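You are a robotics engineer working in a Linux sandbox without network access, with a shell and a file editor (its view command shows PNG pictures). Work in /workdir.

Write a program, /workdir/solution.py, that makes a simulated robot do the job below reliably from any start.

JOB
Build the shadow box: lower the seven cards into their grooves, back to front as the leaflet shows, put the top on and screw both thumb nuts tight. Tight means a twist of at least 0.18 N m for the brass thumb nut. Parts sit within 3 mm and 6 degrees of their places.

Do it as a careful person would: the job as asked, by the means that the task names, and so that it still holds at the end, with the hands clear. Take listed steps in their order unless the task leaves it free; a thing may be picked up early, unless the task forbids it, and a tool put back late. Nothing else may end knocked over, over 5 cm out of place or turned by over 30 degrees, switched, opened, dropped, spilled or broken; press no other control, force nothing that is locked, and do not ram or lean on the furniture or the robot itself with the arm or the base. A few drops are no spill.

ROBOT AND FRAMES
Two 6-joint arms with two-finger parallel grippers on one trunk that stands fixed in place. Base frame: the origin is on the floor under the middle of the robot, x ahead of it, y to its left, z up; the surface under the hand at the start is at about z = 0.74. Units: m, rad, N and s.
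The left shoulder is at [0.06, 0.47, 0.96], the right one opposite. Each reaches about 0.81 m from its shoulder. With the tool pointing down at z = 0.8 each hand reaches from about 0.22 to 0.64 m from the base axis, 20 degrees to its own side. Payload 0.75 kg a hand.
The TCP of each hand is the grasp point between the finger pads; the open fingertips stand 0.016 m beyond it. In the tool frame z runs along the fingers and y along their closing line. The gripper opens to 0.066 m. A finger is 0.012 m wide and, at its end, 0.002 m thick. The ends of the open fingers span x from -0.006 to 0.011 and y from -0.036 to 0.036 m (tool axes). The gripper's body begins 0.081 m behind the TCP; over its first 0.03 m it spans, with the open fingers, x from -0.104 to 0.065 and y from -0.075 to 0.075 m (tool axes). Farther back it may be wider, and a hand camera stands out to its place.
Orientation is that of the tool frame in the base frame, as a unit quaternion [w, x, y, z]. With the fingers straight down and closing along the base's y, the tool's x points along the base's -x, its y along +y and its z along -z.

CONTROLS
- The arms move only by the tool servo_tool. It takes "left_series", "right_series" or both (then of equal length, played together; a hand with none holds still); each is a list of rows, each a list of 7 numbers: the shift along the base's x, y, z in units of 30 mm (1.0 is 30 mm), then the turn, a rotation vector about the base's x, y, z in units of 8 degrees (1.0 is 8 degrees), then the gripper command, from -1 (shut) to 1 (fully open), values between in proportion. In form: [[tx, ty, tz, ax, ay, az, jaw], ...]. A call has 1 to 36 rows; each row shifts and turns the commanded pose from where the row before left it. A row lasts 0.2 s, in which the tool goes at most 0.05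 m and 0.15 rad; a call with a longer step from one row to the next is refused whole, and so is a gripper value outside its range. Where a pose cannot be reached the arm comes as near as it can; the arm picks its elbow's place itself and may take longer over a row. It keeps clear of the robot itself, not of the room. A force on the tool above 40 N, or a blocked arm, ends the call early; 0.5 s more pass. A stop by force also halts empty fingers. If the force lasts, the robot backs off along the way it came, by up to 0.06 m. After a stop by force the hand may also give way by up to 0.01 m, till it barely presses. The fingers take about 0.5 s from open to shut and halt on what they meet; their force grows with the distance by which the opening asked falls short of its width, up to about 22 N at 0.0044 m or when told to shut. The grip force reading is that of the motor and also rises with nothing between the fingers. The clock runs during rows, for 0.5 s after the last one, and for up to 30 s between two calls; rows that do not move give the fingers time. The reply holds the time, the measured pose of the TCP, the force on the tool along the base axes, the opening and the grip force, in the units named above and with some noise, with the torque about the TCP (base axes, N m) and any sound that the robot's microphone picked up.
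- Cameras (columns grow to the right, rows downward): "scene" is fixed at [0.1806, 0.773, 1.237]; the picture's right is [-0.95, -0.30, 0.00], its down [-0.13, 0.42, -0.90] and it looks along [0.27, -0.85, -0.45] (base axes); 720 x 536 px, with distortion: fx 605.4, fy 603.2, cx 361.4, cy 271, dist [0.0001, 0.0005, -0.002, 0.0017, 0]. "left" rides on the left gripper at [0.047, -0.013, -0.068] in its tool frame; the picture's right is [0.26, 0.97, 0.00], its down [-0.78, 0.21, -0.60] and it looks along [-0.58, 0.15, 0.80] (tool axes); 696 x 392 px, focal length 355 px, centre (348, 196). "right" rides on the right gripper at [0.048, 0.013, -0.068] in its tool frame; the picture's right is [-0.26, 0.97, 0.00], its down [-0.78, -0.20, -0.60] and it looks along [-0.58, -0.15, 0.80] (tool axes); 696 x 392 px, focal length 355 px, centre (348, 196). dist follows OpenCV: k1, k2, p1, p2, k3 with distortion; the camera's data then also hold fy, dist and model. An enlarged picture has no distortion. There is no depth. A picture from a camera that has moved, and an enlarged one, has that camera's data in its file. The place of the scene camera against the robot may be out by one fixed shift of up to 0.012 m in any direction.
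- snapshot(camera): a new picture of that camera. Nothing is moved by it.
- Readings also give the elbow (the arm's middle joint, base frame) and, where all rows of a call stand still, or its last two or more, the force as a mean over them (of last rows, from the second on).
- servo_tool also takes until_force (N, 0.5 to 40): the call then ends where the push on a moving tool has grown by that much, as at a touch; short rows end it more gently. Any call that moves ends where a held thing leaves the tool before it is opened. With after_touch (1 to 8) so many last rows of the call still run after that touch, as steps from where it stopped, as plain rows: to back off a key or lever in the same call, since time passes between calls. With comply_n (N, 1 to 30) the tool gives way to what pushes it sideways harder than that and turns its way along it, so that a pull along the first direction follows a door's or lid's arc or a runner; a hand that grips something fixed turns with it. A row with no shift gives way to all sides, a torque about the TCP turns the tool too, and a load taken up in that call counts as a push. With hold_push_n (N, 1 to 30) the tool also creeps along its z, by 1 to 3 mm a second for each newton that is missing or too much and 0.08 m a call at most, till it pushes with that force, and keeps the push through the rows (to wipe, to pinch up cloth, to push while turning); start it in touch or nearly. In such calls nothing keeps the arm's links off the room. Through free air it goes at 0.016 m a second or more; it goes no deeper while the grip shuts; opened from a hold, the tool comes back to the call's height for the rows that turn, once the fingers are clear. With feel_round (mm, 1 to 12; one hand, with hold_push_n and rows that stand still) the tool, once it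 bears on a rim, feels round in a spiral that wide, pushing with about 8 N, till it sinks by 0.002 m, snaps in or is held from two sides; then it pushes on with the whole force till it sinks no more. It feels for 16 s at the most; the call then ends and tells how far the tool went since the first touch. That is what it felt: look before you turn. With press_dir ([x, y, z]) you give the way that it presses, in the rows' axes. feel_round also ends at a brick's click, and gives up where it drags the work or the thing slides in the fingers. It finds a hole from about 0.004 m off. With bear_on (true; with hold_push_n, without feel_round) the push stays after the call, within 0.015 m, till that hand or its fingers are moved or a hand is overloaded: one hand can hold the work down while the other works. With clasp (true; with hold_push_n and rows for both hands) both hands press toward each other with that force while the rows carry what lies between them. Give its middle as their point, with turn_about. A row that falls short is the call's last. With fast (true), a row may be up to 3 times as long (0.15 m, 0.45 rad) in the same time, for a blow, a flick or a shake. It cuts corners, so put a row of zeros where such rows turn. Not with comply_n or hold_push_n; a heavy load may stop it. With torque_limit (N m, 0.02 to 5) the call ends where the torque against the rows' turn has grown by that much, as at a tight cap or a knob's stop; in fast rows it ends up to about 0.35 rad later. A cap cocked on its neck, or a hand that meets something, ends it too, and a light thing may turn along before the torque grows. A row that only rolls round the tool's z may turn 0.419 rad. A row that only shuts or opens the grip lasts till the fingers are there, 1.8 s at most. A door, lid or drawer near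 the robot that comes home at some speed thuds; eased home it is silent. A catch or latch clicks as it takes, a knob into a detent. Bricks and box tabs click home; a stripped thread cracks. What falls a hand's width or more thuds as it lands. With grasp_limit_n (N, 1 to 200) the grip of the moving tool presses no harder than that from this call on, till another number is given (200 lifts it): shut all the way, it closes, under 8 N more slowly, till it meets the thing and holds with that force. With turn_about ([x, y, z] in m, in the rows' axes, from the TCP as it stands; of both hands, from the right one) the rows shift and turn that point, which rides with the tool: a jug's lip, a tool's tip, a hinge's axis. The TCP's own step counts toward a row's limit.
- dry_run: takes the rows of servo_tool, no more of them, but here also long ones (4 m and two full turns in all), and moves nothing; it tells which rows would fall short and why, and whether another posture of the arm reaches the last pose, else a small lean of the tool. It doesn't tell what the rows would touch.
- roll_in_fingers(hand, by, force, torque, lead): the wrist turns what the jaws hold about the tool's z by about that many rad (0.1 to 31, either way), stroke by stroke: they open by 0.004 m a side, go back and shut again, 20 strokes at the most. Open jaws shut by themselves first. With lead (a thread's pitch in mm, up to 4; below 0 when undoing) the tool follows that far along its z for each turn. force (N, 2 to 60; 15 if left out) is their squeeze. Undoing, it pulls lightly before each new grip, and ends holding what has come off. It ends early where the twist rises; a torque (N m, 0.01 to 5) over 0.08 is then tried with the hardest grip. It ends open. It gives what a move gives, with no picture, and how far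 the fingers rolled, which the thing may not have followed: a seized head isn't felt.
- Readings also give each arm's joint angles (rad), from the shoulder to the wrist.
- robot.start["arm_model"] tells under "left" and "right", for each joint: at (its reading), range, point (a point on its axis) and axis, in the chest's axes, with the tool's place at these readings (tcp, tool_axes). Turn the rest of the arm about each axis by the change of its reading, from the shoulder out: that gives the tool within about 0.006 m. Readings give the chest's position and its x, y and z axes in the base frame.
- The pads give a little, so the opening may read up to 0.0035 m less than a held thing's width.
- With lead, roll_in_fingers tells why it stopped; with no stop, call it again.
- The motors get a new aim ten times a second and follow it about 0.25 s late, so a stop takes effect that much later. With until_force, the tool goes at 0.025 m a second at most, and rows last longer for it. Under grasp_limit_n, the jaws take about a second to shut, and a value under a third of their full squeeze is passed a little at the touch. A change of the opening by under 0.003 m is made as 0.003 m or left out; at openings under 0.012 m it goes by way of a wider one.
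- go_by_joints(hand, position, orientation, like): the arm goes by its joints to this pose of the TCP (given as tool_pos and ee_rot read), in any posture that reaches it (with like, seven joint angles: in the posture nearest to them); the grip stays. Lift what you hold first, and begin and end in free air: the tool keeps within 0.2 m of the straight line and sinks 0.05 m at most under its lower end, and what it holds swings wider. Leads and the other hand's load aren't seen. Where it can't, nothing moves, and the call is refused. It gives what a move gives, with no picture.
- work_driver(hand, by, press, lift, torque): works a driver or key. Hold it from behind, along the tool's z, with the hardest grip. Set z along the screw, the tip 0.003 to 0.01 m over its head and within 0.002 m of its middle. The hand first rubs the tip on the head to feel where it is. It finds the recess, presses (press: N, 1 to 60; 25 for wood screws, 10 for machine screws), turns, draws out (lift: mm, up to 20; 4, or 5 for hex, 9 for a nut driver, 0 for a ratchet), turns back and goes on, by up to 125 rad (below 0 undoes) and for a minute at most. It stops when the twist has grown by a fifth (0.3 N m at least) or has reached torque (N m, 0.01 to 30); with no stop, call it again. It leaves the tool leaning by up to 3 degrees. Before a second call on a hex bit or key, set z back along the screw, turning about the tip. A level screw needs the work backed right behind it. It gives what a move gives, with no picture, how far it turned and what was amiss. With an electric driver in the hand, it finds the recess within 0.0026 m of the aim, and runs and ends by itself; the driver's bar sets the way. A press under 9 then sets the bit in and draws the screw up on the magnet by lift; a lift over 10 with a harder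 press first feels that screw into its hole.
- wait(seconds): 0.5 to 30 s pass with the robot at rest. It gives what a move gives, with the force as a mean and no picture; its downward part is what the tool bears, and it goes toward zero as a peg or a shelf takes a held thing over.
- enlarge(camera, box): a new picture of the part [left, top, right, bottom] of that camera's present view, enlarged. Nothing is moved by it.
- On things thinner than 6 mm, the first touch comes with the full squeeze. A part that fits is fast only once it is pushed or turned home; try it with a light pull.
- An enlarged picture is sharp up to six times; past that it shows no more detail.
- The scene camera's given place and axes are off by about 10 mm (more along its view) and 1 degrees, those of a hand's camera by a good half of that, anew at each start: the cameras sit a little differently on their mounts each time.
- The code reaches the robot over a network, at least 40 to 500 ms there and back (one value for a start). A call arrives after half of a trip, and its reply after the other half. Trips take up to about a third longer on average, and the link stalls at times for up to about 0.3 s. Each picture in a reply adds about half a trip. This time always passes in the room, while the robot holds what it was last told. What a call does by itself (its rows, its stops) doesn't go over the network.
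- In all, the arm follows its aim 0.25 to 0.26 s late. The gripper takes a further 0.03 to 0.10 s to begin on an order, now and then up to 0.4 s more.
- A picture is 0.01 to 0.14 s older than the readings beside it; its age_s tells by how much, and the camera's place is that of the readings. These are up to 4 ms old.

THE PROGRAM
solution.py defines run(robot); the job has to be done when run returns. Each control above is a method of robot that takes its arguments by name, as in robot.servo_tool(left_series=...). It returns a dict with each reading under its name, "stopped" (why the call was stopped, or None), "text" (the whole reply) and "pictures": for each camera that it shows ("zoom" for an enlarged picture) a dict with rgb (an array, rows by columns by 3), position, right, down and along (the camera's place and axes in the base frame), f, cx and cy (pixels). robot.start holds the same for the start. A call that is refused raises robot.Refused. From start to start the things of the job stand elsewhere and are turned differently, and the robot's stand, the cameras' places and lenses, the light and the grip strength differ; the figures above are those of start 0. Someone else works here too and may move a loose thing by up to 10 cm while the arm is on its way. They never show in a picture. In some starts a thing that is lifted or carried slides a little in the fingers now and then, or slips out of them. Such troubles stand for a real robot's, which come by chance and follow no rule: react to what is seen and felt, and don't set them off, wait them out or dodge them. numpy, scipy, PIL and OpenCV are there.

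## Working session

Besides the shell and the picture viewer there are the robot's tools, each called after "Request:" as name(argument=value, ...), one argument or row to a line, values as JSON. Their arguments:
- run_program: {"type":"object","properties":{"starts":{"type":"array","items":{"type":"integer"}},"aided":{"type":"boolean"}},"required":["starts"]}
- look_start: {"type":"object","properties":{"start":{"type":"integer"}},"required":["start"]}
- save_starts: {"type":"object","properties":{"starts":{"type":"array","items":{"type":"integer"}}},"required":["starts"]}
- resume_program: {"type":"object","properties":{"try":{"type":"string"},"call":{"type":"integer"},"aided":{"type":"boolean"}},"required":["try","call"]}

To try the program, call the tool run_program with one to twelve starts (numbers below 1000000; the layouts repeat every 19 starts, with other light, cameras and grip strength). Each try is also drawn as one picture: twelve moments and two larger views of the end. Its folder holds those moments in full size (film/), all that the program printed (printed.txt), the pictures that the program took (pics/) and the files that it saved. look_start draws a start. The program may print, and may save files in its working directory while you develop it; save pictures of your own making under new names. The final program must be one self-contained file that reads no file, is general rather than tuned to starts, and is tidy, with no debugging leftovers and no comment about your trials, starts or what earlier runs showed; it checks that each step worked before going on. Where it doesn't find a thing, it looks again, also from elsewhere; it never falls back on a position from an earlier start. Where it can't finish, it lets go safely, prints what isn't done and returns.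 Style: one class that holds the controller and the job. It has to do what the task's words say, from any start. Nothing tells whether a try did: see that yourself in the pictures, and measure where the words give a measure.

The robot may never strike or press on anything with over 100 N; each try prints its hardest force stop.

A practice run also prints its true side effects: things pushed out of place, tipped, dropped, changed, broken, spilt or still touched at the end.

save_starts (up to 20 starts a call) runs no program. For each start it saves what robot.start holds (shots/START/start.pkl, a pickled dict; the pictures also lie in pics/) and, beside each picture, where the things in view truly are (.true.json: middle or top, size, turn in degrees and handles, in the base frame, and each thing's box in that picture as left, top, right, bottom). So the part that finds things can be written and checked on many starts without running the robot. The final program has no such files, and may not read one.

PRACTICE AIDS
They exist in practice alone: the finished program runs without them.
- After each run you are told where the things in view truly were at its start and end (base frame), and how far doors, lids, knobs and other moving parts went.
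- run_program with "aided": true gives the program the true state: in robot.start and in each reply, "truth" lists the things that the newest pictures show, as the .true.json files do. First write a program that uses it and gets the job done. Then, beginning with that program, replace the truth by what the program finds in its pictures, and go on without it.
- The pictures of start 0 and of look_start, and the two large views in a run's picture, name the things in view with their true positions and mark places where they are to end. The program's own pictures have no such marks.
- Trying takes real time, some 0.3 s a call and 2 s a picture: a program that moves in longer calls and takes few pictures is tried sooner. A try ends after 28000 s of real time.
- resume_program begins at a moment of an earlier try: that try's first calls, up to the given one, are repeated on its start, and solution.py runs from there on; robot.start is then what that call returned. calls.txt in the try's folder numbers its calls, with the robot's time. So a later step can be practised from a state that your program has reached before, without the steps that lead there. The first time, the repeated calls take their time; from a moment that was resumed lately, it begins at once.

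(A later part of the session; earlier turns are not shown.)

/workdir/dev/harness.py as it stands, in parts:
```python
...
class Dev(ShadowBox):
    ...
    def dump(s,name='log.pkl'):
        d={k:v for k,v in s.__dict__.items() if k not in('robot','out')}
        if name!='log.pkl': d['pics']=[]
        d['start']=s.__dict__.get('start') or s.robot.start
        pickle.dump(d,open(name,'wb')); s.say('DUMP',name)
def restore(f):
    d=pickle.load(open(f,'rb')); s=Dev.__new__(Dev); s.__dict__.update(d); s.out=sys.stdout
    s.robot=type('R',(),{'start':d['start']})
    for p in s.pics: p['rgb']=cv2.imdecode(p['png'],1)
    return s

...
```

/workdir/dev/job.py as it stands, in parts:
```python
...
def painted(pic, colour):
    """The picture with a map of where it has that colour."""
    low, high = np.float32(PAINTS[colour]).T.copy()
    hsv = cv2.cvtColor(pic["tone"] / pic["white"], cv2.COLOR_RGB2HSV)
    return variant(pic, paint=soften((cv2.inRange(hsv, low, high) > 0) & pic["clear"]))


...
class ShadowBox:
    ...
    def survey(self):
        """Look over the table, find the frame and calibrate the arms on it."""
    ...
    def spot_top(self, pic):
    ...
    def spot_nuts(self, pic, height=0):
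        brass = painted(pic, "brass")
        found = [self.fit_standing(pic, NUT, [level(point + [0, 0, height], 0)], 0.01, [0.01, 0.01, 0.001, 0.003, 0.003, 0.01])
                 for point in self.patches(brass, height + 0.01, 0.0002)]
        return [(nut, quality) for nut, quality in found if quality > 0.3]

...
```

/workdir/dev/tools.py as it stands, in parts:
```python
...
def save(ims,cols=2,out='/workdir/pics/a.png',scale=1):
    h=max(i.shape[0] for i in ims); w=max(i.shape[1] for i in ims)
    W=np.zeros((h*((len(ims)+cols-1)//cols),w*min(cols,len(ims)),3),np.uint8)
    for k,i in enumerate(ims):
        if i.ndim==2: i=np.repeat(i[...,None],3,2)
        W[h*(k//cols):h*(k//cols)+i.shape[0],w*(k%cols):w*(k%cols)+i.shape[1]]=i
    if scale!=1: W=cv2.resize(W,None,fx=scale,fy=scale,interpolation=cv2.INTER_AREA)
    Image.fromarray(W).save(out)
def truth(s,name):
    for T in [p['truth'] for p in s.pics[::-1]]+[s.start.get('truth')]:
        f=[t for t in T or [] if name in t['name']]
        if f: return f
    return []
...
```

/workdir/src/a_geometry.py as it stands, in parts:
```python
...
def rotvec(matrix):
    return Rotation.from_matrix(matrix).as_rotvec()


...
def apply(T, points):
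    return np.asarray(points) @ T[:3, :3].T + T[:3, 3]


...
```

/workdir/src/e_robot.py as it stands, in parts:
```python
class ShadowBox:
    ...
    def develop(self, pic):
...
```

View /workdir/pics/a.png

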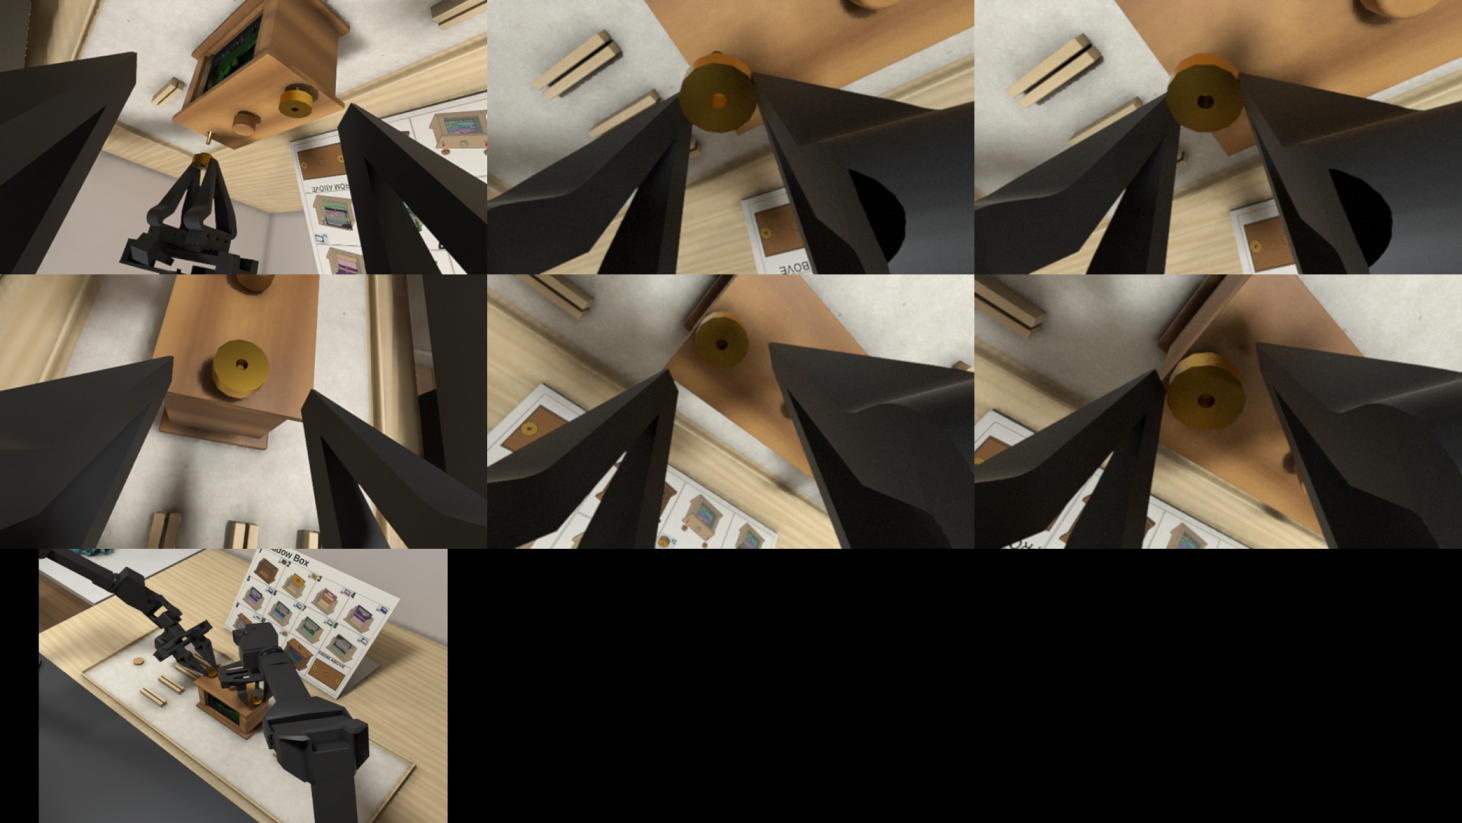

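```bash
cd /workdir && cat > solution.py <<'E'
import sys; sys.path.insert(0,'/workdir/dev')
from harness import *
def run(robot):
    s=Dev(robot)
    try:
        s.survey()
    finally: s.dump()
E
```

```text
(no output)
```

Request:
run_program(
  starts=[0,1,2,3,4,5,7,8,9,10],
  aided=true,
)

```text
start 0: the program ran to its end; ended at 37 s after 20 calls; force stops 0; side effects: none; picture: runs/031_start0/film.png
truly, at the start (base frame, m): black tree card middle [0.46, -0.23, 0.787], turned -90.0 degrees; green meadow card middle [0.455, 0.145, 0.787], turned -90.0 degrees; teal pine wood card middle [0.58, -0.23, 0.787], turned -90.0 degrees; blue hill card middle [0.515, 0.145, 0.787], turned -90.0 degrees; purple mountain card middle [0.52, -0.23, 0.787], turned -90.0 degrees; pink cloud card middle [0.395, 0.145, 0.787], turned -90.0 degrees; yellow sun card middle [0.575, 0.145, 0.787], turned -90.0 degrees; oak top with a knob middle [0.477, 0.315, 0.766], turned 18.0 degrees; brass thumb nut middle [0.555, -0.35, 0.751], turned 90.0 degrees; brass thumb nut middle [0.495, -0.331, 0.751], turned 154.0 degrees; grooved oak frame middle [0.5, -0.04, 0.802], turned -90.0 degrees; shadow box project tray middle [0.48, -0.04, 0.75], turned -90.0 degrees
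truly, at the end (base frame, m): black tree card middle [0.46, -0.23, 0.787], turned -90.0 degrees; green meadow card middle [0.455, 0.145, 0.787], turned -90.0 degrees; teal pine wood card middle [0.58, -0.23, 0.787], turned -90.0 degrees; blue hill card middle [0.515, 0.145, 0.787], turned -90.0 degrees; purple mountain card middle [0.52, -0.23, 0.787], turned -90.0 degrees; pink cloud card middle [0.395, 0.145, 0.787], turned -90.0 degrees; yellow sun card middle [0.575, 0.145, 0.787], turned -90.0 degrees; oak top with a knob middle [0.477, 0.315, 0.766], turned 18.0 degrees; brass thumb nut middle [0.555, -0.35, 0.751], turned 90.0 degrees; brass thumb nut middle [0.495, -0.331, 0.751], turned 154.0 degrees; grooved oak frame middle [0.5, -0.04, 0.802], turned -90.0 degrees; shadow box project tray middle [0.48, -0.04, 0.75], turned -90.0 degrees; shadow box leaflet middle [0.764, -0.124, 0.873], turned -91.0 degrees

start 1: the program ran to its end; ended at 41 s after 20 calls; force stops 0; side effects: none; picture: runs/031_start1/film.png
truly, at the start (base frame, m): black tree card middle [0.51, -0.18, 0.787], turned -90.0 degrees; green meadow card middle [0.505, 0.195, 0.787], turned -90.0 degrees; teal pine wood card middle [0.63, -0.18, 0.787], turned -90.0 degrees; blue hill card middle [0.565, 0.195, 0.787], turned -90.0 degrees; purple mountain card middle [0.57, -0.18, 0.787], turned -90.0 degrees; pink cloud card middle [0.445, 0.195, 0.787], turned -90.0 degrees; yellow sun card middle [0.625, 0.195, 0.787], turned -90.0 degrees; oak top with a knob middle [0.505, 0.377, 0.767], turned -41.0 degrees; brass thumb nut middle [0.605, -0.3, 0.751], turned 90.0 degrees; brass thumb nut middle [0.535, -0.3, 0.751], turned 90.0 degrees
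truly, at the end (base frame, m): black tree card middle [0.51, -0.18, 0.787], turned -90.0 degrees; green meadow card middle [0.505, 0.195, 0.787], turned -90.0 degrees; teal pine wood card middle [0.63, -0.18, 0.787], turned -90.0 degrees; blue hill card middle [0.565, 0.195, 0.787], turned -90.0 degrees; purple mountain card middle [0.57, -0.18, 0.787], turned -90.0 degrees; pink cloud card middle [0.445, 0.195, 0.787], turned -90.0 degrees; yellow sun card middle [0.625, 0.195, 0.787], turned -90.0 degrees; oak top with a knob middle [0.505, 0.377, 0.767], turned -41.0 degrees; brass thumb nut middle [0.605, -0.3, 0.751], turned 90.0 degrees; brass thumb nut middle [0.535, -0.3, 0.751], turned 90.0 degrees; grooved oak frame middle [0.55, 0.01, 0.802], turned -90.0 degrees; shadow box project tray middle [0.53, 0.01, 0.75], turned -90.0 degrees

start 2: the program ran to its end; ended at 32 s after 20 calls; force stops 0; side effects: none; picture: runs/031_start2/film.png
truly, at the start (base frame, m): black tree card middle [0.46, -0.18, 0.787], turned -90.0 degrees; green meadow card middle [0.455, 0.195, 0.787], turned -90.0 degrees; teal pine wood card middle [0.58, -0.18, 0.787], turned -90.0 degrees; blue hill card middle [0.515, 0.195, 0.787], turned -90.0 degrees; purple mountain card middle [0.52, -0.18, 0.787], turned -90.0 degrees; pink cloud card middle [0.395, 0.195, 0.787], turned -90.0 degrees; yellow sun card middle [0.575, 0.195, 0.787], turned -90.0 degrees; oak top with a knob middle [0.374, 0.352, 0.767], turned 17.0 degrees; brass thumb nut middle [0.555, -0.3, 0.751], turned 90.0 degrees; brass thumb nut middle [0.478, -0.32, 0.751], turned 27.0 degrees; grooved oak frame middle [0.5, 0.01, 0.802], turned -90.0 degrees; shadow box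 project tray middle [0.48, 0.01, 0.75], turned -90.0 degrees
truly, at the end (base frame, m): black tree card middle [0.46, -0.18, 0.787], turned -90.0 degrees; green meadow card middle [0.455, 0.195, 0.787], turned -90.0 degrees; teal pine wood card middle [0.58, -0.18, 0.787], turned -90.0 degrees; blue hill card middle [0.515, 0.195, 0.787], turned -90.0 degrees; purple mountain card middle [0.52, -0.18, 0.787], turned -90.0 degrees; pink cloud card middle [0.395, 0.195, 0.787], turned -90.0 degrees; yellow sun card middle [0.575, 0.195, 0.787], turned -90.0 degrees; oak top with a knob middle [0.374, 0.352, 0.767], turned 17.0 degrees; brass thumb nut middle [0.555, -0.3, 0.751], turned 90.0 degrees; brass thumb nut middle [0.478, -0.32, 0.751], turned 27.0 degrees; grooved oak frame middle [0.5, 0.01, 0.802], turned -90.0 degrees; shadow box project tray middle [0.48, 0.01, 0.75], turned -90.0 degrees

start 3: the program ran to its end; ended at 39 s after 20 calls; force stops 0; side effects: none; picture: runs/031_start3/film.png
truly, at the start (base frame, m): black tree card middle [0.46, -0.18, 0.787], turned -90.0 degrees; green meadow card middle [0.455, 0.195, 0.787], turned -90.0 degrees; teal pine wood card middle [0.58, -0.18, 0.787], turned -90.0 degrees; blue hill card middle [0.515, 0.195, 0.787], turned -90.0 degrees; purple mountain card middle [0.52, -0.18, 0.787], turned -90.0 degrees; pink cloud card middle [0.395, 0.195, 0.787], turned -90.0 degrees; yellow sun card middle [0.575, 0.195, 0.787], turned -90.0 degrees; oak top with a knob middle [0.559, 0.397, 0.767], turned -112.0 degrees; brass thumb nut middle [0.537, -0.308, 0.751], turned 68.0 degrees; brass thumb nut middle [0.485, -0.3, 0.751], turned 90.0 degrees; grooved oak frame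 middle [0.5, 0.01, 0.802], turned -90.0 degrees; shadow box project tray middle [0.48, 0.01, 0.75], turned -90.0 degrees
truly, at the end (base frame, m): black tree card middle [0.46, -0.18, 0.787], turned -90.0 degrees; green meadow card middle [0.455, 0.195, 0.787], turned -90.0 degrees; teal pine wood card middle [0.58, -0.18, 0.787], turned -90.0 degrees; blue hill card middle [0.515, 0.195, 0.787], turned -90.0 degrees; purple mountain card middle [0.52, -0.18, 0.787], turned -90.0 degrees; pink cloud card middle [0.395, 0.195, 0.787], turned -90.0 degrees; yellow sun card middle [0.575, 0.195, 0.787], turned -90.0 degrees; oak top with a knob middle [0.559, 0.397, 0.767], turned -112.0 degrees; brass thumb nut middle [0.537, -0.308, 0.751], turned 68.0 degrees; brass thumb nut middle [0.485, -0.3, 0.751], turned 90.0 degrees; grooved oak frame middle [0.5, 0.01, 0.802], turned -90.0 degrees; shadow box project tray middle [0.48, 0.01, 0.75], turned -90.0 degrees

start 4: the program ran to its end; ended at 33 s after 20 calls; force stops 0; side effects: none; picture: runs/031_start4/film.png
truly, at the start (base frame, m): black tree card middle [0.46, -0.18, 0.787], turned -90.0 degrees; green meadow card middle [0.455, 0.195, 0.787], turned -90.0 degrees; teal pine wood card middle [0.58, -0.18, 0.787], turned -90.0 degrees; blue hill card middle [0.515, 0.195, 0.787], turned -90.0 degrees; purple mountain card middle [0.52, -0.18, 0.787], turned -90.0 degrees; pink cloud card middle [0.395, 0.195, 0.787], turned -90.0 degrees; yellow sun card middle [0.575, 0.195, 0.787], turned -90.0 degrees; oak top with a knob middle [0.58, 0.313, 0.766], turned -179.0 degrees; brass thumb nut middle [0.565, -0.317, 0.751], turned -16.0 degrees; brass thumb nut middle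 [0.485, -0.3, 0.751], turned 90.0 degrees; grooved oak frame middle [0.499, 0.01, 0.802], turned -90.0 degrees; shadow box project tray middle [0.48, 0.01, 0.75], turned -90.0 degrees
truly, at the end (base frame, m): black tree card middle [0.46, -0.18, 0.787], turned -90.0 degrees; green meadow card middle [0.455, 0.195, 0.787], turned -90.0 degrees; teal pine wood card middle [0.58, -0.18, 0.787], turned -90.0 degrees; blue hill card middle [0.515, 0.195, 0.787], turned -90.0 degrees; purple mountain card middle [0.52, -0.18, 0.787], turned -90.0 degrees; pink cloud card middle [0.395, 0.195, 0.787], turned -90.0 degrees; yellow sun card middle [0.575, 0.195, 0.787], turned -90.0 degrees; oak top with a knob middle [0.58, 0.313, 0.766], turned -179.0 degrees; brass thumb nut middle [0.565, -0.317, 0.751], turned -16.0 degrees; brass thumb nut middle [0.485, -0.3, 0.751], turned 90.0 degrees; grooved oak frame middle [0.499, 0.01, 0.802], turned -90.0 degrees; shadow box project tray middle [0.48, 0.01, 0.75], turned -90.0 degrees

start 5: the program ran to its end; ended at 36 s after 20 calls; force stops 0; side effects: none; picture: runs/031_start5/film.png
truly, at the start (base frame, m): black tree card middle [0.46, -0.18, 0.787], turned -90.0 degrees; green meadow card middle [0.455, 0.195, 0.787], turned -90.0 degrees; teal pine wood card middle [0.58, -0.18, 0.787], turned -90.0 degrees; blue hill card middle [0.515, 0.195, 0.787], turned -90.0 degrees; purple mountain card middle [0.52, -0.18, 0.787], turned -90.0 degrees; pink cloud card middle [0.395, 0.195, 0.787], turned -90.0 degrees; yellow sun card middle [0.575, 0.195, 0.787], turned -90.0 degrees; oak top with a knob middle [0.552, 0.403, 0.767], turned -144.0 degrees; brass thumb nut middle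 [0.555, -0.3, 0.751], turned 90.0 degrees; brass thumb nut middle [0.485, -0.3, 0.751], turned 90.0 degrees; grooved oak frame middle [0.5, 0.01, 0.802], turned -90.0 degrees; shadow box project tray middle [0.48, 0.01, 0.75], turned -90.0 degrees
truly, at the end (base frame, m): black tree card middle [0.46, -0.18, 0.787], turned -90.0 degrees; green meadow card middle [0.455, 0.195, 0.787], turned -90.0 degrees; teal pine wood card middle [0.58, -0.18, 0.787], turned -90.0 degrees; blue hill card middle [0.515, 0.195, 0.787], turned -90.0 degrees; purple mountain card middle [0.52, -0.18, 0.787], turned -90.0 degrees; pink cloud card middle [0.395, 0.195, 0.787], turned -90.0 degrees; yellow sun card middle [0.575, 0.195, 0.787], turned -90.0 degrees; oak top with a knob middle [0.552, 0.403, 0.767], turned -144.0 degrees; brass thumb nut middle [0.555, -0.3, 0.751], turned 90.0 degrees; brass thumb nut middle [0.485, -0.3, 0.751], turned 90.0 degrees; grooved oak frame middle [0.5, 0.01, 0.802], turned -90.0 degrees; shadow box project tray middle [0.48, 0.01, 0.75], turned -90.0 degrees

start 7: the program ran to its end; ended at 38 s after 20 calls; force stops 0; side effects: none; picture: runs/031_start7/film.png
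truly, at the start (base frame, m): black tree card middle [0.41, -0.18, 0.787], turned -90.0 degrees; green meadow card middle [0.405, 0.195, 0.787], turned -90.0 degrees; teal pine wood card middle [0.53, -0.18, 0.787], turned -90.0 degrees; blue hill card middle [0.465, 0.195, 0.787], turned -90.0 degrees; purple mountain card middle [0.47, -0.18, 0.787], turned -90.0 degrees; pink cloud card middle [0.345, 0.195, 0.787], turned -90.0 degrees; yellow sun card middle [0.525, 0.195, 0.787], turned -90.0 degrees; oak top with a knob middle [0.379, 0.382, 0.765], turned 44.0 degrees; brass thumb nut middle [0.505, -0.3, 0.751], turned 90.0 degrees; brass thumb nut middle [0.435, -0.3, 0.751], turned 90.0 degrees; grooved oak frame middle [0.45, 0.01, 0.802], turned -90.0 degrees; shadow box project tray middle [0.43, 0.01, 0.75], turned -90.0 degrees
truly, at the end (base frame, m): black tree card middle [0.41, -0.18, 0.787], turned -90.0 degrees; green meadow card middle [0.405, 0.195, 0.787], turned -90.0 degrees; teal pine wood card middle [0.53, -0.18, 0.787], turned -90.0 degrees; blue hill card middle [0.465, 0.195, 0.787], turned -90.0 degrees; purple mountain card middle [0.47, -0.18, 0.787], turned -90.0 degrees; pink cloud card middle [0.345, 0.195, 0.787], turned -90.0 degrees; yellow sun card middle [0.525, 0.195, 0.787], turned -90.0 degrees; oak top with a knob middle [0.379, 0.382, 0.765], turned 44.0 degrees; brass thumb nut middle [0.505, -0.3, 0.751], turned 90.0 degrees; brass thumb nut middle [0.435, -0.3, 0.751], turned 90.0 degrees; grooved oak frame middle [0.45, 0.01, 0.802], turned -90.0 degrees; shadow box project tray middle [0.43, 0.01, 0.75], turned -90.0 degrees

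start 8: the program ran to its end; ended at 36 s after 20 calls; force stops 0; side effects: none; picture: runs/031_start8/film.png
truly, at the start (base frame, m): black tree card middle [0.46, -0.18, 0.787], turned -90.0 degrees; green meadow card middle [0.455, 0.195, 0.787], turned -90.0 degrees; teal pine wood card middle [0.58, -0.18, 0.787], turned -90.0 degrees; blue hill card middle [0.515, 0.195, 0.787], turned -90.0 degrees; purple mountain card middle [0.52, -0.18, 0.787], turned -90.0 degrees; pink cloud card middle [0.395, 0.195, 0.787], turned -90.0 degrees; yellow sun card middle [0.575, 0.195, 0.787], turned -90.0 degrees; oak top with a knob middle [0.588, 0.368, 0.767], turned 174.0 degrees; brass thumb nut middle [0.571, -0.312, 0.751], turned -27.0 degrees; brass thumb nut middle [0.485, -0.3, 0.751], turned 90.0 degrees; grooved oak frame middle [0.5, 0.01, 0.802], turned -90.0 degrees; shadow box project tray middle [0.48, 0.01, 0.75], turned -90.0 degrees
truly, at the end (base frame, m): black tree card middle [0.46, -0.18, 0.787], turned -90.0 degrees; green meadow card middle [0.455, 0.195, 0.787], turned -90.0 degrees; teal pine wood card middle [0.58, -0.18, 0.787], turned -90.0 degrees; blue hill card middle [0.515, 0.195, 0.787], turned -90.0 degrees; purple mountain card middle [0.52, -0.18, 0.787], turned -90.0 degrees; pink cloud card middle [0.395, 0.195, 0.787], turned -90.0 degrees; yellow sun card middle [0.575, 0.195, 0.787], turned -90.0 degrees; oak top with a knob middle [0.588, 0.368, 0.767], turned 174.0 degrees; brass thumb nut middle [0.571, -0.312, 0.751], turned -27.0 degrees; brass thumb nut middle [0.485, -0.3, 0.751], turned 90.0 degrees; grooved oak frame middle [0.5, 0.01, 0.802], turned -90.0 degrees; shadow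 box project tray middle [0.48, 0.01, 0.75], turned -90.0 degrees

start 9: the program ran to its end; ended at 36 s after 20 calls; force stops 0; side effects: none; picture: runs/031_start9/film.png
truly, at the start (base frame, m): black tree card middle [0.46, -0.18, 0.787], turned -90.0 degrees; green meadow card middle [0.455, 0.195, 0.787], turned -90.0 degrees; teal pine wood card middle [0.58, -0.18, 0.787], turned -90.0 degrees; blue hill card middle [0.515, 0.195, 0.787], turned -90.0 degrees; purple mountain card middle [0.52, -0.18, 0.787], turned -90.0 degrees; pink cloud card middle [0.395, 0.195, 0.787], turned -90.0 degrees; yellow sun card middle [0.575, 0.195, 0.787], turned -90.0 degrees; oak top with a knob middle [0.406, 0.357, 0.764], turned -112.0 degrees; brass thumb nut middle [0.555, -0.3, 0.751], turned 90.0 degrees; brass thumb nut middle [0.473, -0.295, 0.751], turned -165.0 degrees; grooved oak frame middle [0.499, 0.01, 0.802], turned -90.0 degrees; shadow box project tray middle [0.48, 0.01, 0.75], turned -90.0 degrees
truly, at the end (base frame, m): black tree card middle [0.46, -0.18, 0.787], turned -90.0 degrees; green meadow card middle [0.455, 0.195, 0.787], turned -90.0 degrees; teal pine wood card middle [0.58, -0.18, 0.787], turned -90.0 degrees; blue hill card middle [0.515, 0.195, 0.787], turned -90.0 degrees; purple mountain card middle [0.52, -0.18, 0.787], turned -90.0 degrees; pink cloud card middle [0.395, 0.195, 0.787], turned -90.0 degrees; yellow sun card middle [0.575, 0.195, 0.787], turned -90.0 degrees; oak top with a knob middle [0.406, 0.357, 0.764], turned -112.0 degrees; brass thumb nut middle [0.555, -0.3, 0.751], turned 90.0 degrees; brass thumb nut middle [0.473, -0.295, 0.751], turned -165.0 degrees; grooved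 oak frame middle [0.499, 0.01, 0.802], turned -90.0 degrees; shadow box project tray middle [0.48, 0.01, 0.75], turned -90.0 degrees

start 10: the program ran to its end; ended at 40 s after 20 calls; force stops 0; side effects: none; picture: runs/031_start10/film.png
truly, at the start (base frame, m): black tree card middle [0.51, -0.18, 0.787], turned -90.0 degrees; green meadow card middle [0.505, 0.195, 0.787], turned -90.0 degrees; teal pine wood card middle [0.63, -0.18, 0.787], turned -90.0 degrees; blue hill card middle [0.565, 0.195, 0.787], turned -90.0 degrees; purple mountain card middle [0.57, -0.18, 0.787], turned -90.0 degrees; pink cloud card middle [0.445, 0.195, 0.787], turned -90.0 degrees; yellow sun card middle [0.625, 0.195, 0.787], turned -90.0 degrees; oak top with a knob middle [0.477, 0.325, 0.763], turned 2.0 degrees; brass thumb nut middle [0.588, -0.32, 0.751], turned 67.0 degrees; brass thumb nut middle [0.535, -0.3, 0.751], turned 90.0 degrees; grooved oak frame middle [0.55, 0.01, 0.802], turned -90.0 degrees; shadow box project tray middle [0.53, 0.01, 0.75], turned -90.0 degrees
truly, at the end (base frame, m): black tree card middle [0.51, -0.18, 0.787], turned -90.0 degrees; green meadow card middle [0.505, 0.195, 0.787], turned -90.0 degrees; teal pine wood card middle [0.63, -0.18, 0.787], turned -90.0 degrees; blue hill card middle [0.565, 0.195, 0.787], turned -90.0 degrees; purple mountain card middle [0.57, -0.18, 0.787], turned -90.0 degrees; pink cloud card middle [0.445, 0.195, 0.787], turned -90.0 degrees; yellow sun card middle [0.625, 0.195, 0.787], turned -90.0 degrees; oak top with a knob middle [0.477, 0.325, 0.763], turned 2.0 degrees; brass thumb nut middle [0.535, -0.3, 0.751], turned 90.0 degrees; grooved oak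 frame middle [0.55, 0.01, 0.802], turned -90.0 degrees; shadow box project tray middle [0.53, 0.01, 0.75], turned -90.0 degrees
```

```bash
cd /workdir && cat > t.py <<'E'
import sys; sys.path.insert(0,'/workdir/dev')
from tools import *
ims=[]
for k in (0,1,2,3,4,5,7,8,9,10):
    s=restore(f'/workdir/runs/031_start{k}/log.pkl')
    P=[s.develop(p) for p in s.pics]
    F=np.array(truth(s,'frame')[0]['centre']); off=s.frame[:3,3]-[F[0],F[1],.745]
    print(k,'off',off/MM, [l.split()[3] for l in open(f'/workdir/runs/031_start{k}/log.txt') if ' frame ' in l or ' eye ' in l and 0])
    cz=[(s.places[c][2,3]-s.floor)/MM for c in CARDS]; print('  card z',np.array(cz))
    t0=time.time()
    tt=np.array(truth(s,'top')[0]['centre'])
    for i in (0,8):
        T,q=s.spot_top(P[i]); print('  top',i,round(q,2),None if T is None else (apply(T,[0,0,.011])-off-tt)/MM, None if T is None else rotvec(T[:3,:3])/DEG, truth(s,'top')[0]['yaw'],truth(s,'top')[0]['tilt'])
    for i in (1,9):
        print('  nuts',i,[((T[:3,3]-off)/MM,round(float(q),2)) for T,q in s.spot_nuts(P[i])])
    print('  false',[round(float(s.spot_top(P[i])[1]),2) for i in (1,2,3,9)],[[round(float(q),2) for T,q in s.spot_nuts(P[i])] for i in (0,2,8)],round(time.time()-t0,1))
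    for p in (P[0],P[1],P[2],P[4]):
        m=painted(p,'tray')['paint']>.5
        im=p['rgb'].copy(); im[m]=im[m]*[.6,1,.6]; ims.append(im)
save(ims[:24],cols=4,scale=.55)
E
python3 t.py
```

```text
0 off [-6.09 -1.33 -0.74] ['0.772', '0.779', '0.729', '0.751', '0.708', '0.753']
  card z [-1.25  0.56  0.22  0.86  0.29 -0.05 -0.28]
  top 0 0.68 [ 2.39 -0.04  1.4 ] [  1.54  -1.5  107.2 ] 18.0 2
  top 8 0.31 [  15.23 -349.8     1.61] [-0.01 -0.44 -0.08] 18.0 2
  nuts 1 [(array([ 555.81, -351.2 ,  744.89]), 0.89), (array([ 495.46, -331.63,  744.88]), 0.94)]
  nuts 9 [(array([ 493.78, -331.28,  744.88]), 0.85), (array([ 553.96, -350.57,  744.86]), 0.84)]
  false [0.59, 0.65, 0.5, 0.49] [[0.44], [0.49], [0.36]] 0.9
1 off [ 5.14 -1.01 -1.63] ['0.679', '0.644', '0.704', '0.738', '0.639', '0.699']
  card z [-1.13  0.56 -0.25  0.47 -1.24 -0.15 -1.23]
  top 0 0.45 [ 1.2  -0.25  0.16] [ 2.21 -1.1  49.27] -41.0 2
  top 8 0.66 [ 0.39 -0.59  0.1 ] [ 1.88 -0.74 49.06] -41.0 2
  nuts 1 [(array([ 535.66, -300.66,  744.86]), 0.84), (array([ 605.59, -301.06,  744.94]), 0.86)]
  nuts 9 [(array([ 535.37, -301.13,  743.49]), 0.6)]
  false [0.49, 0.64, 0.58, 0.49] [[0.42], [0.56], [0.39]] 0.8
2 off [-2.28 -0.97 -1.08] ['0.79', '0.724', '0.703', '0.754', '0.649', '0.714']
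  card z [-1.39  0.35 -0.17  0.5  -1.75 -1.23 -1.24]
  top 0 0.73 [-0.07  1.92  0.29] [  0.26   0.03 106.89] 17.0 0
  top 8 0.32 [ 152.64 -294.95    8.72] [-1.21 -4.32 91.68] 17.0 0
  nuts 1 [(array([ 476.61, -321.11,  744.88]), 0.76), (array([ 553.61, -301.11,  744.84]), 0.79)]
  nuts 9 [(array([ 476.35, -319.54,  746.28]), 0.48), (array([ 548.66, -299.12,  743.01]), 0.45)]
  false [0.45, 0.64, 0.51, 0.43] [[0.4], [], [0.38]] 0.9
3 off [ 1.92  5.53 -1.15] ['0.744', '0.755', '0.697', '0.71', '0.666', '0.747']
  card z [-1.37  0.41  0.5   0.34 -0.34 -0.62 -0.38]
  top 0 0.35 [-13.57  -3.7   12.36] [  3.2   -5.13 159.57] -112.0 2
  top 8 0.29 [ -30.91 -347.76   -0.7 ] [-0.79  1.55 90.22] -112.0 2
  nuts 1 [(array([ 488.72, -301.05,  744.87]), 0.8), (array([ 541.15, -308.76,  744.87]), 0.86)]
  nuts 9 [(array([ 487.84, -300.7 ,  744.83]), 0.65)]
  false [0.41, 0.46, 0.55, 0.49] [[0.44], [0.5], [0.45]] 0.7
4 off [ 1.62 -4.89 -0.51] ['0.797', '0.837', '0.719', '0.733', '0.711', '0.77']
  card z [-1.68 -0.01  0.28  0.26 -0.34 -0.68 -0.08]
  top 0 0.91 [-3.05 -0.06  1.21] [-0.52 -1.37 91.33] -179.0 2
  top 8 0.48 [-0.09  0.89 -1.55] [-1.2  -1.41 90.72] -179.0 2
  nuts 1 [(array([ 561.17, -316.89,  744.9 ]), 0.93), (array([ 481.49, -299.49,  744.88]), 0.89)]
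  nuts 9 [(array([ 482.12, -299.23,  746.27]), 0.63)]
  false [0.45, 0.54, 0.58, 0.46] [[0.59], [0.38, 0.56], [0.43]] 0.8
5 off [-2.33  6.56 -0.33] ['0.645', '0.827', '0.734', '0.396', '0.767', '0.768']
  card z [-1.72 -0.54  0.39  0.02 -0.13 -1.26 -0.04]
  top 0 0.35 [-7.24  0.77  3.55] [  1.4   -2.88 126.38] -144.0 2
  top 8 0.33 [ -26.71 -349.13    1.56] [ 0.31  1.29 89.86] -144.0 2
  nuts 1 [(array([ 558.57, -300.37,  744.93]), 0.93), (array([ 488.44, -301.12,  744.94]), 0.82)]
  nuts 9 [(array([ 489.1 , -300.53,  744.93]), 0.83)]
  false [0.0, 0.51, 0.58, 0.62] [[0.5], [0.48], [0.45]] 0.7
7 off [ 2.44  0.17 -1.21] ['0.801', '0.831', '0.74', '0.708', '0.731', '0.796']
  card z [-1.22  0.36  0.1   0.59 -0.38 -0.3  -0.05]
  top 0 0.63 [-2.22 -1.22  1.92] [  3.73  -5.84 134.01] 44.0 6
  top 8 0.77 [-2.03 -0.48  1.53] [  3.18  -6.65 133.99] 44.0 6
  nuts 1 [(array([ 436.74, -300.45,  744.9 ]), 0.92), (array([ 506.65, -300.2 ,  744.89]), 0.89)]
  nuts 9 [(array([ 436.32, -300.59,  744.92]), 0.75), (array([ 506.28, -300.73,  744.96]), 0.65)]
  false [0.49, 0.59, 0.55, 0.46] [[0.46], [], [0.34]] 0.9
8 off [-0.23 -6.55 -1.86] ['0.781', '0.764', '0.716', '0.753', '0.677', '0.72']
  card z [-0.94  0.59  0.11  0.77 -0.68 -0.01 -0.74]
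  top 0 0.6 [-2.33 -3.06  6.56] [-1.5   0.14 82.81] 174.0 0
  top 8 0.3 [ -94.11 -354.9    -3.28] [ 0.44  0.06 -0.7 ] 174.0 0
  nuts 1 [(array([ 567.12, -313.46,  744.92]), 0.86), (array([ 481.31, -299.87,  744.84]), 0.83)]
  nuts 9 [(array([ 479.97, -299.95,  744.89]), 0.65)]
  false [0.57, 0.55, 0.57, 0.6] [[0.5], [0.35], [0.41]] 0.8
9 off [ 9.11  0.41 -1.18] ['0.739', '0.829', '0.692', '0.74', '0.741', '0.775']
  card z [-0.98  0.38  0.36  0.59 -0.17 -0.28  0.03]
  top 0 0.62 [-2.65  0.61 -3.78] [ -7.52  -6.07 158.11] -112.0 5
  top 8 0.77 [-3.02 -0.41  1.8 ] [  1.09  -5.49 158.25] -112.0 5
  nuts 1 [(array([ 470.88, -294.78,  744.87]), 0.87), (array([ 552.54, -299.69,  744.92]), 0.79)]
  nuts 9 [(array([ 472.79, -295.79,  744.95]), 0.94)]
  false [0.47, 0.59, 0.58, 0.44] [[0.38], [], [0.45]] 1.0
10 off [-5.37  0.33 -1.8 ] ['0.703', '0.826', '0.673', '0.723', '0.758', '0.747']
  card z [-1.28  0.4  -0.02 -0.59 -0.63 -0.78 -0.15]
  top 0 0.78 [-1.55 -0.73  2.49] [-2.61 -3.35 92.74] 2.0 5
  top 8 0.64 [-0.7   0.1   0.69] [-3.34 -2.52 92.83] 2.0 5
  nuts 1 [(array([ 587.27, -320.09,  744.94]), 0.88), (array([ 534.34, -299.92,  744.91]), 0.86)]
  nuts 9 [(array([ 534.52, -299.75,  744.95]), 0.65)]
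  false [0.33, 0.68, 0.58, 0.22] [[0.36], [0.46], [0.43]] 0.7
```

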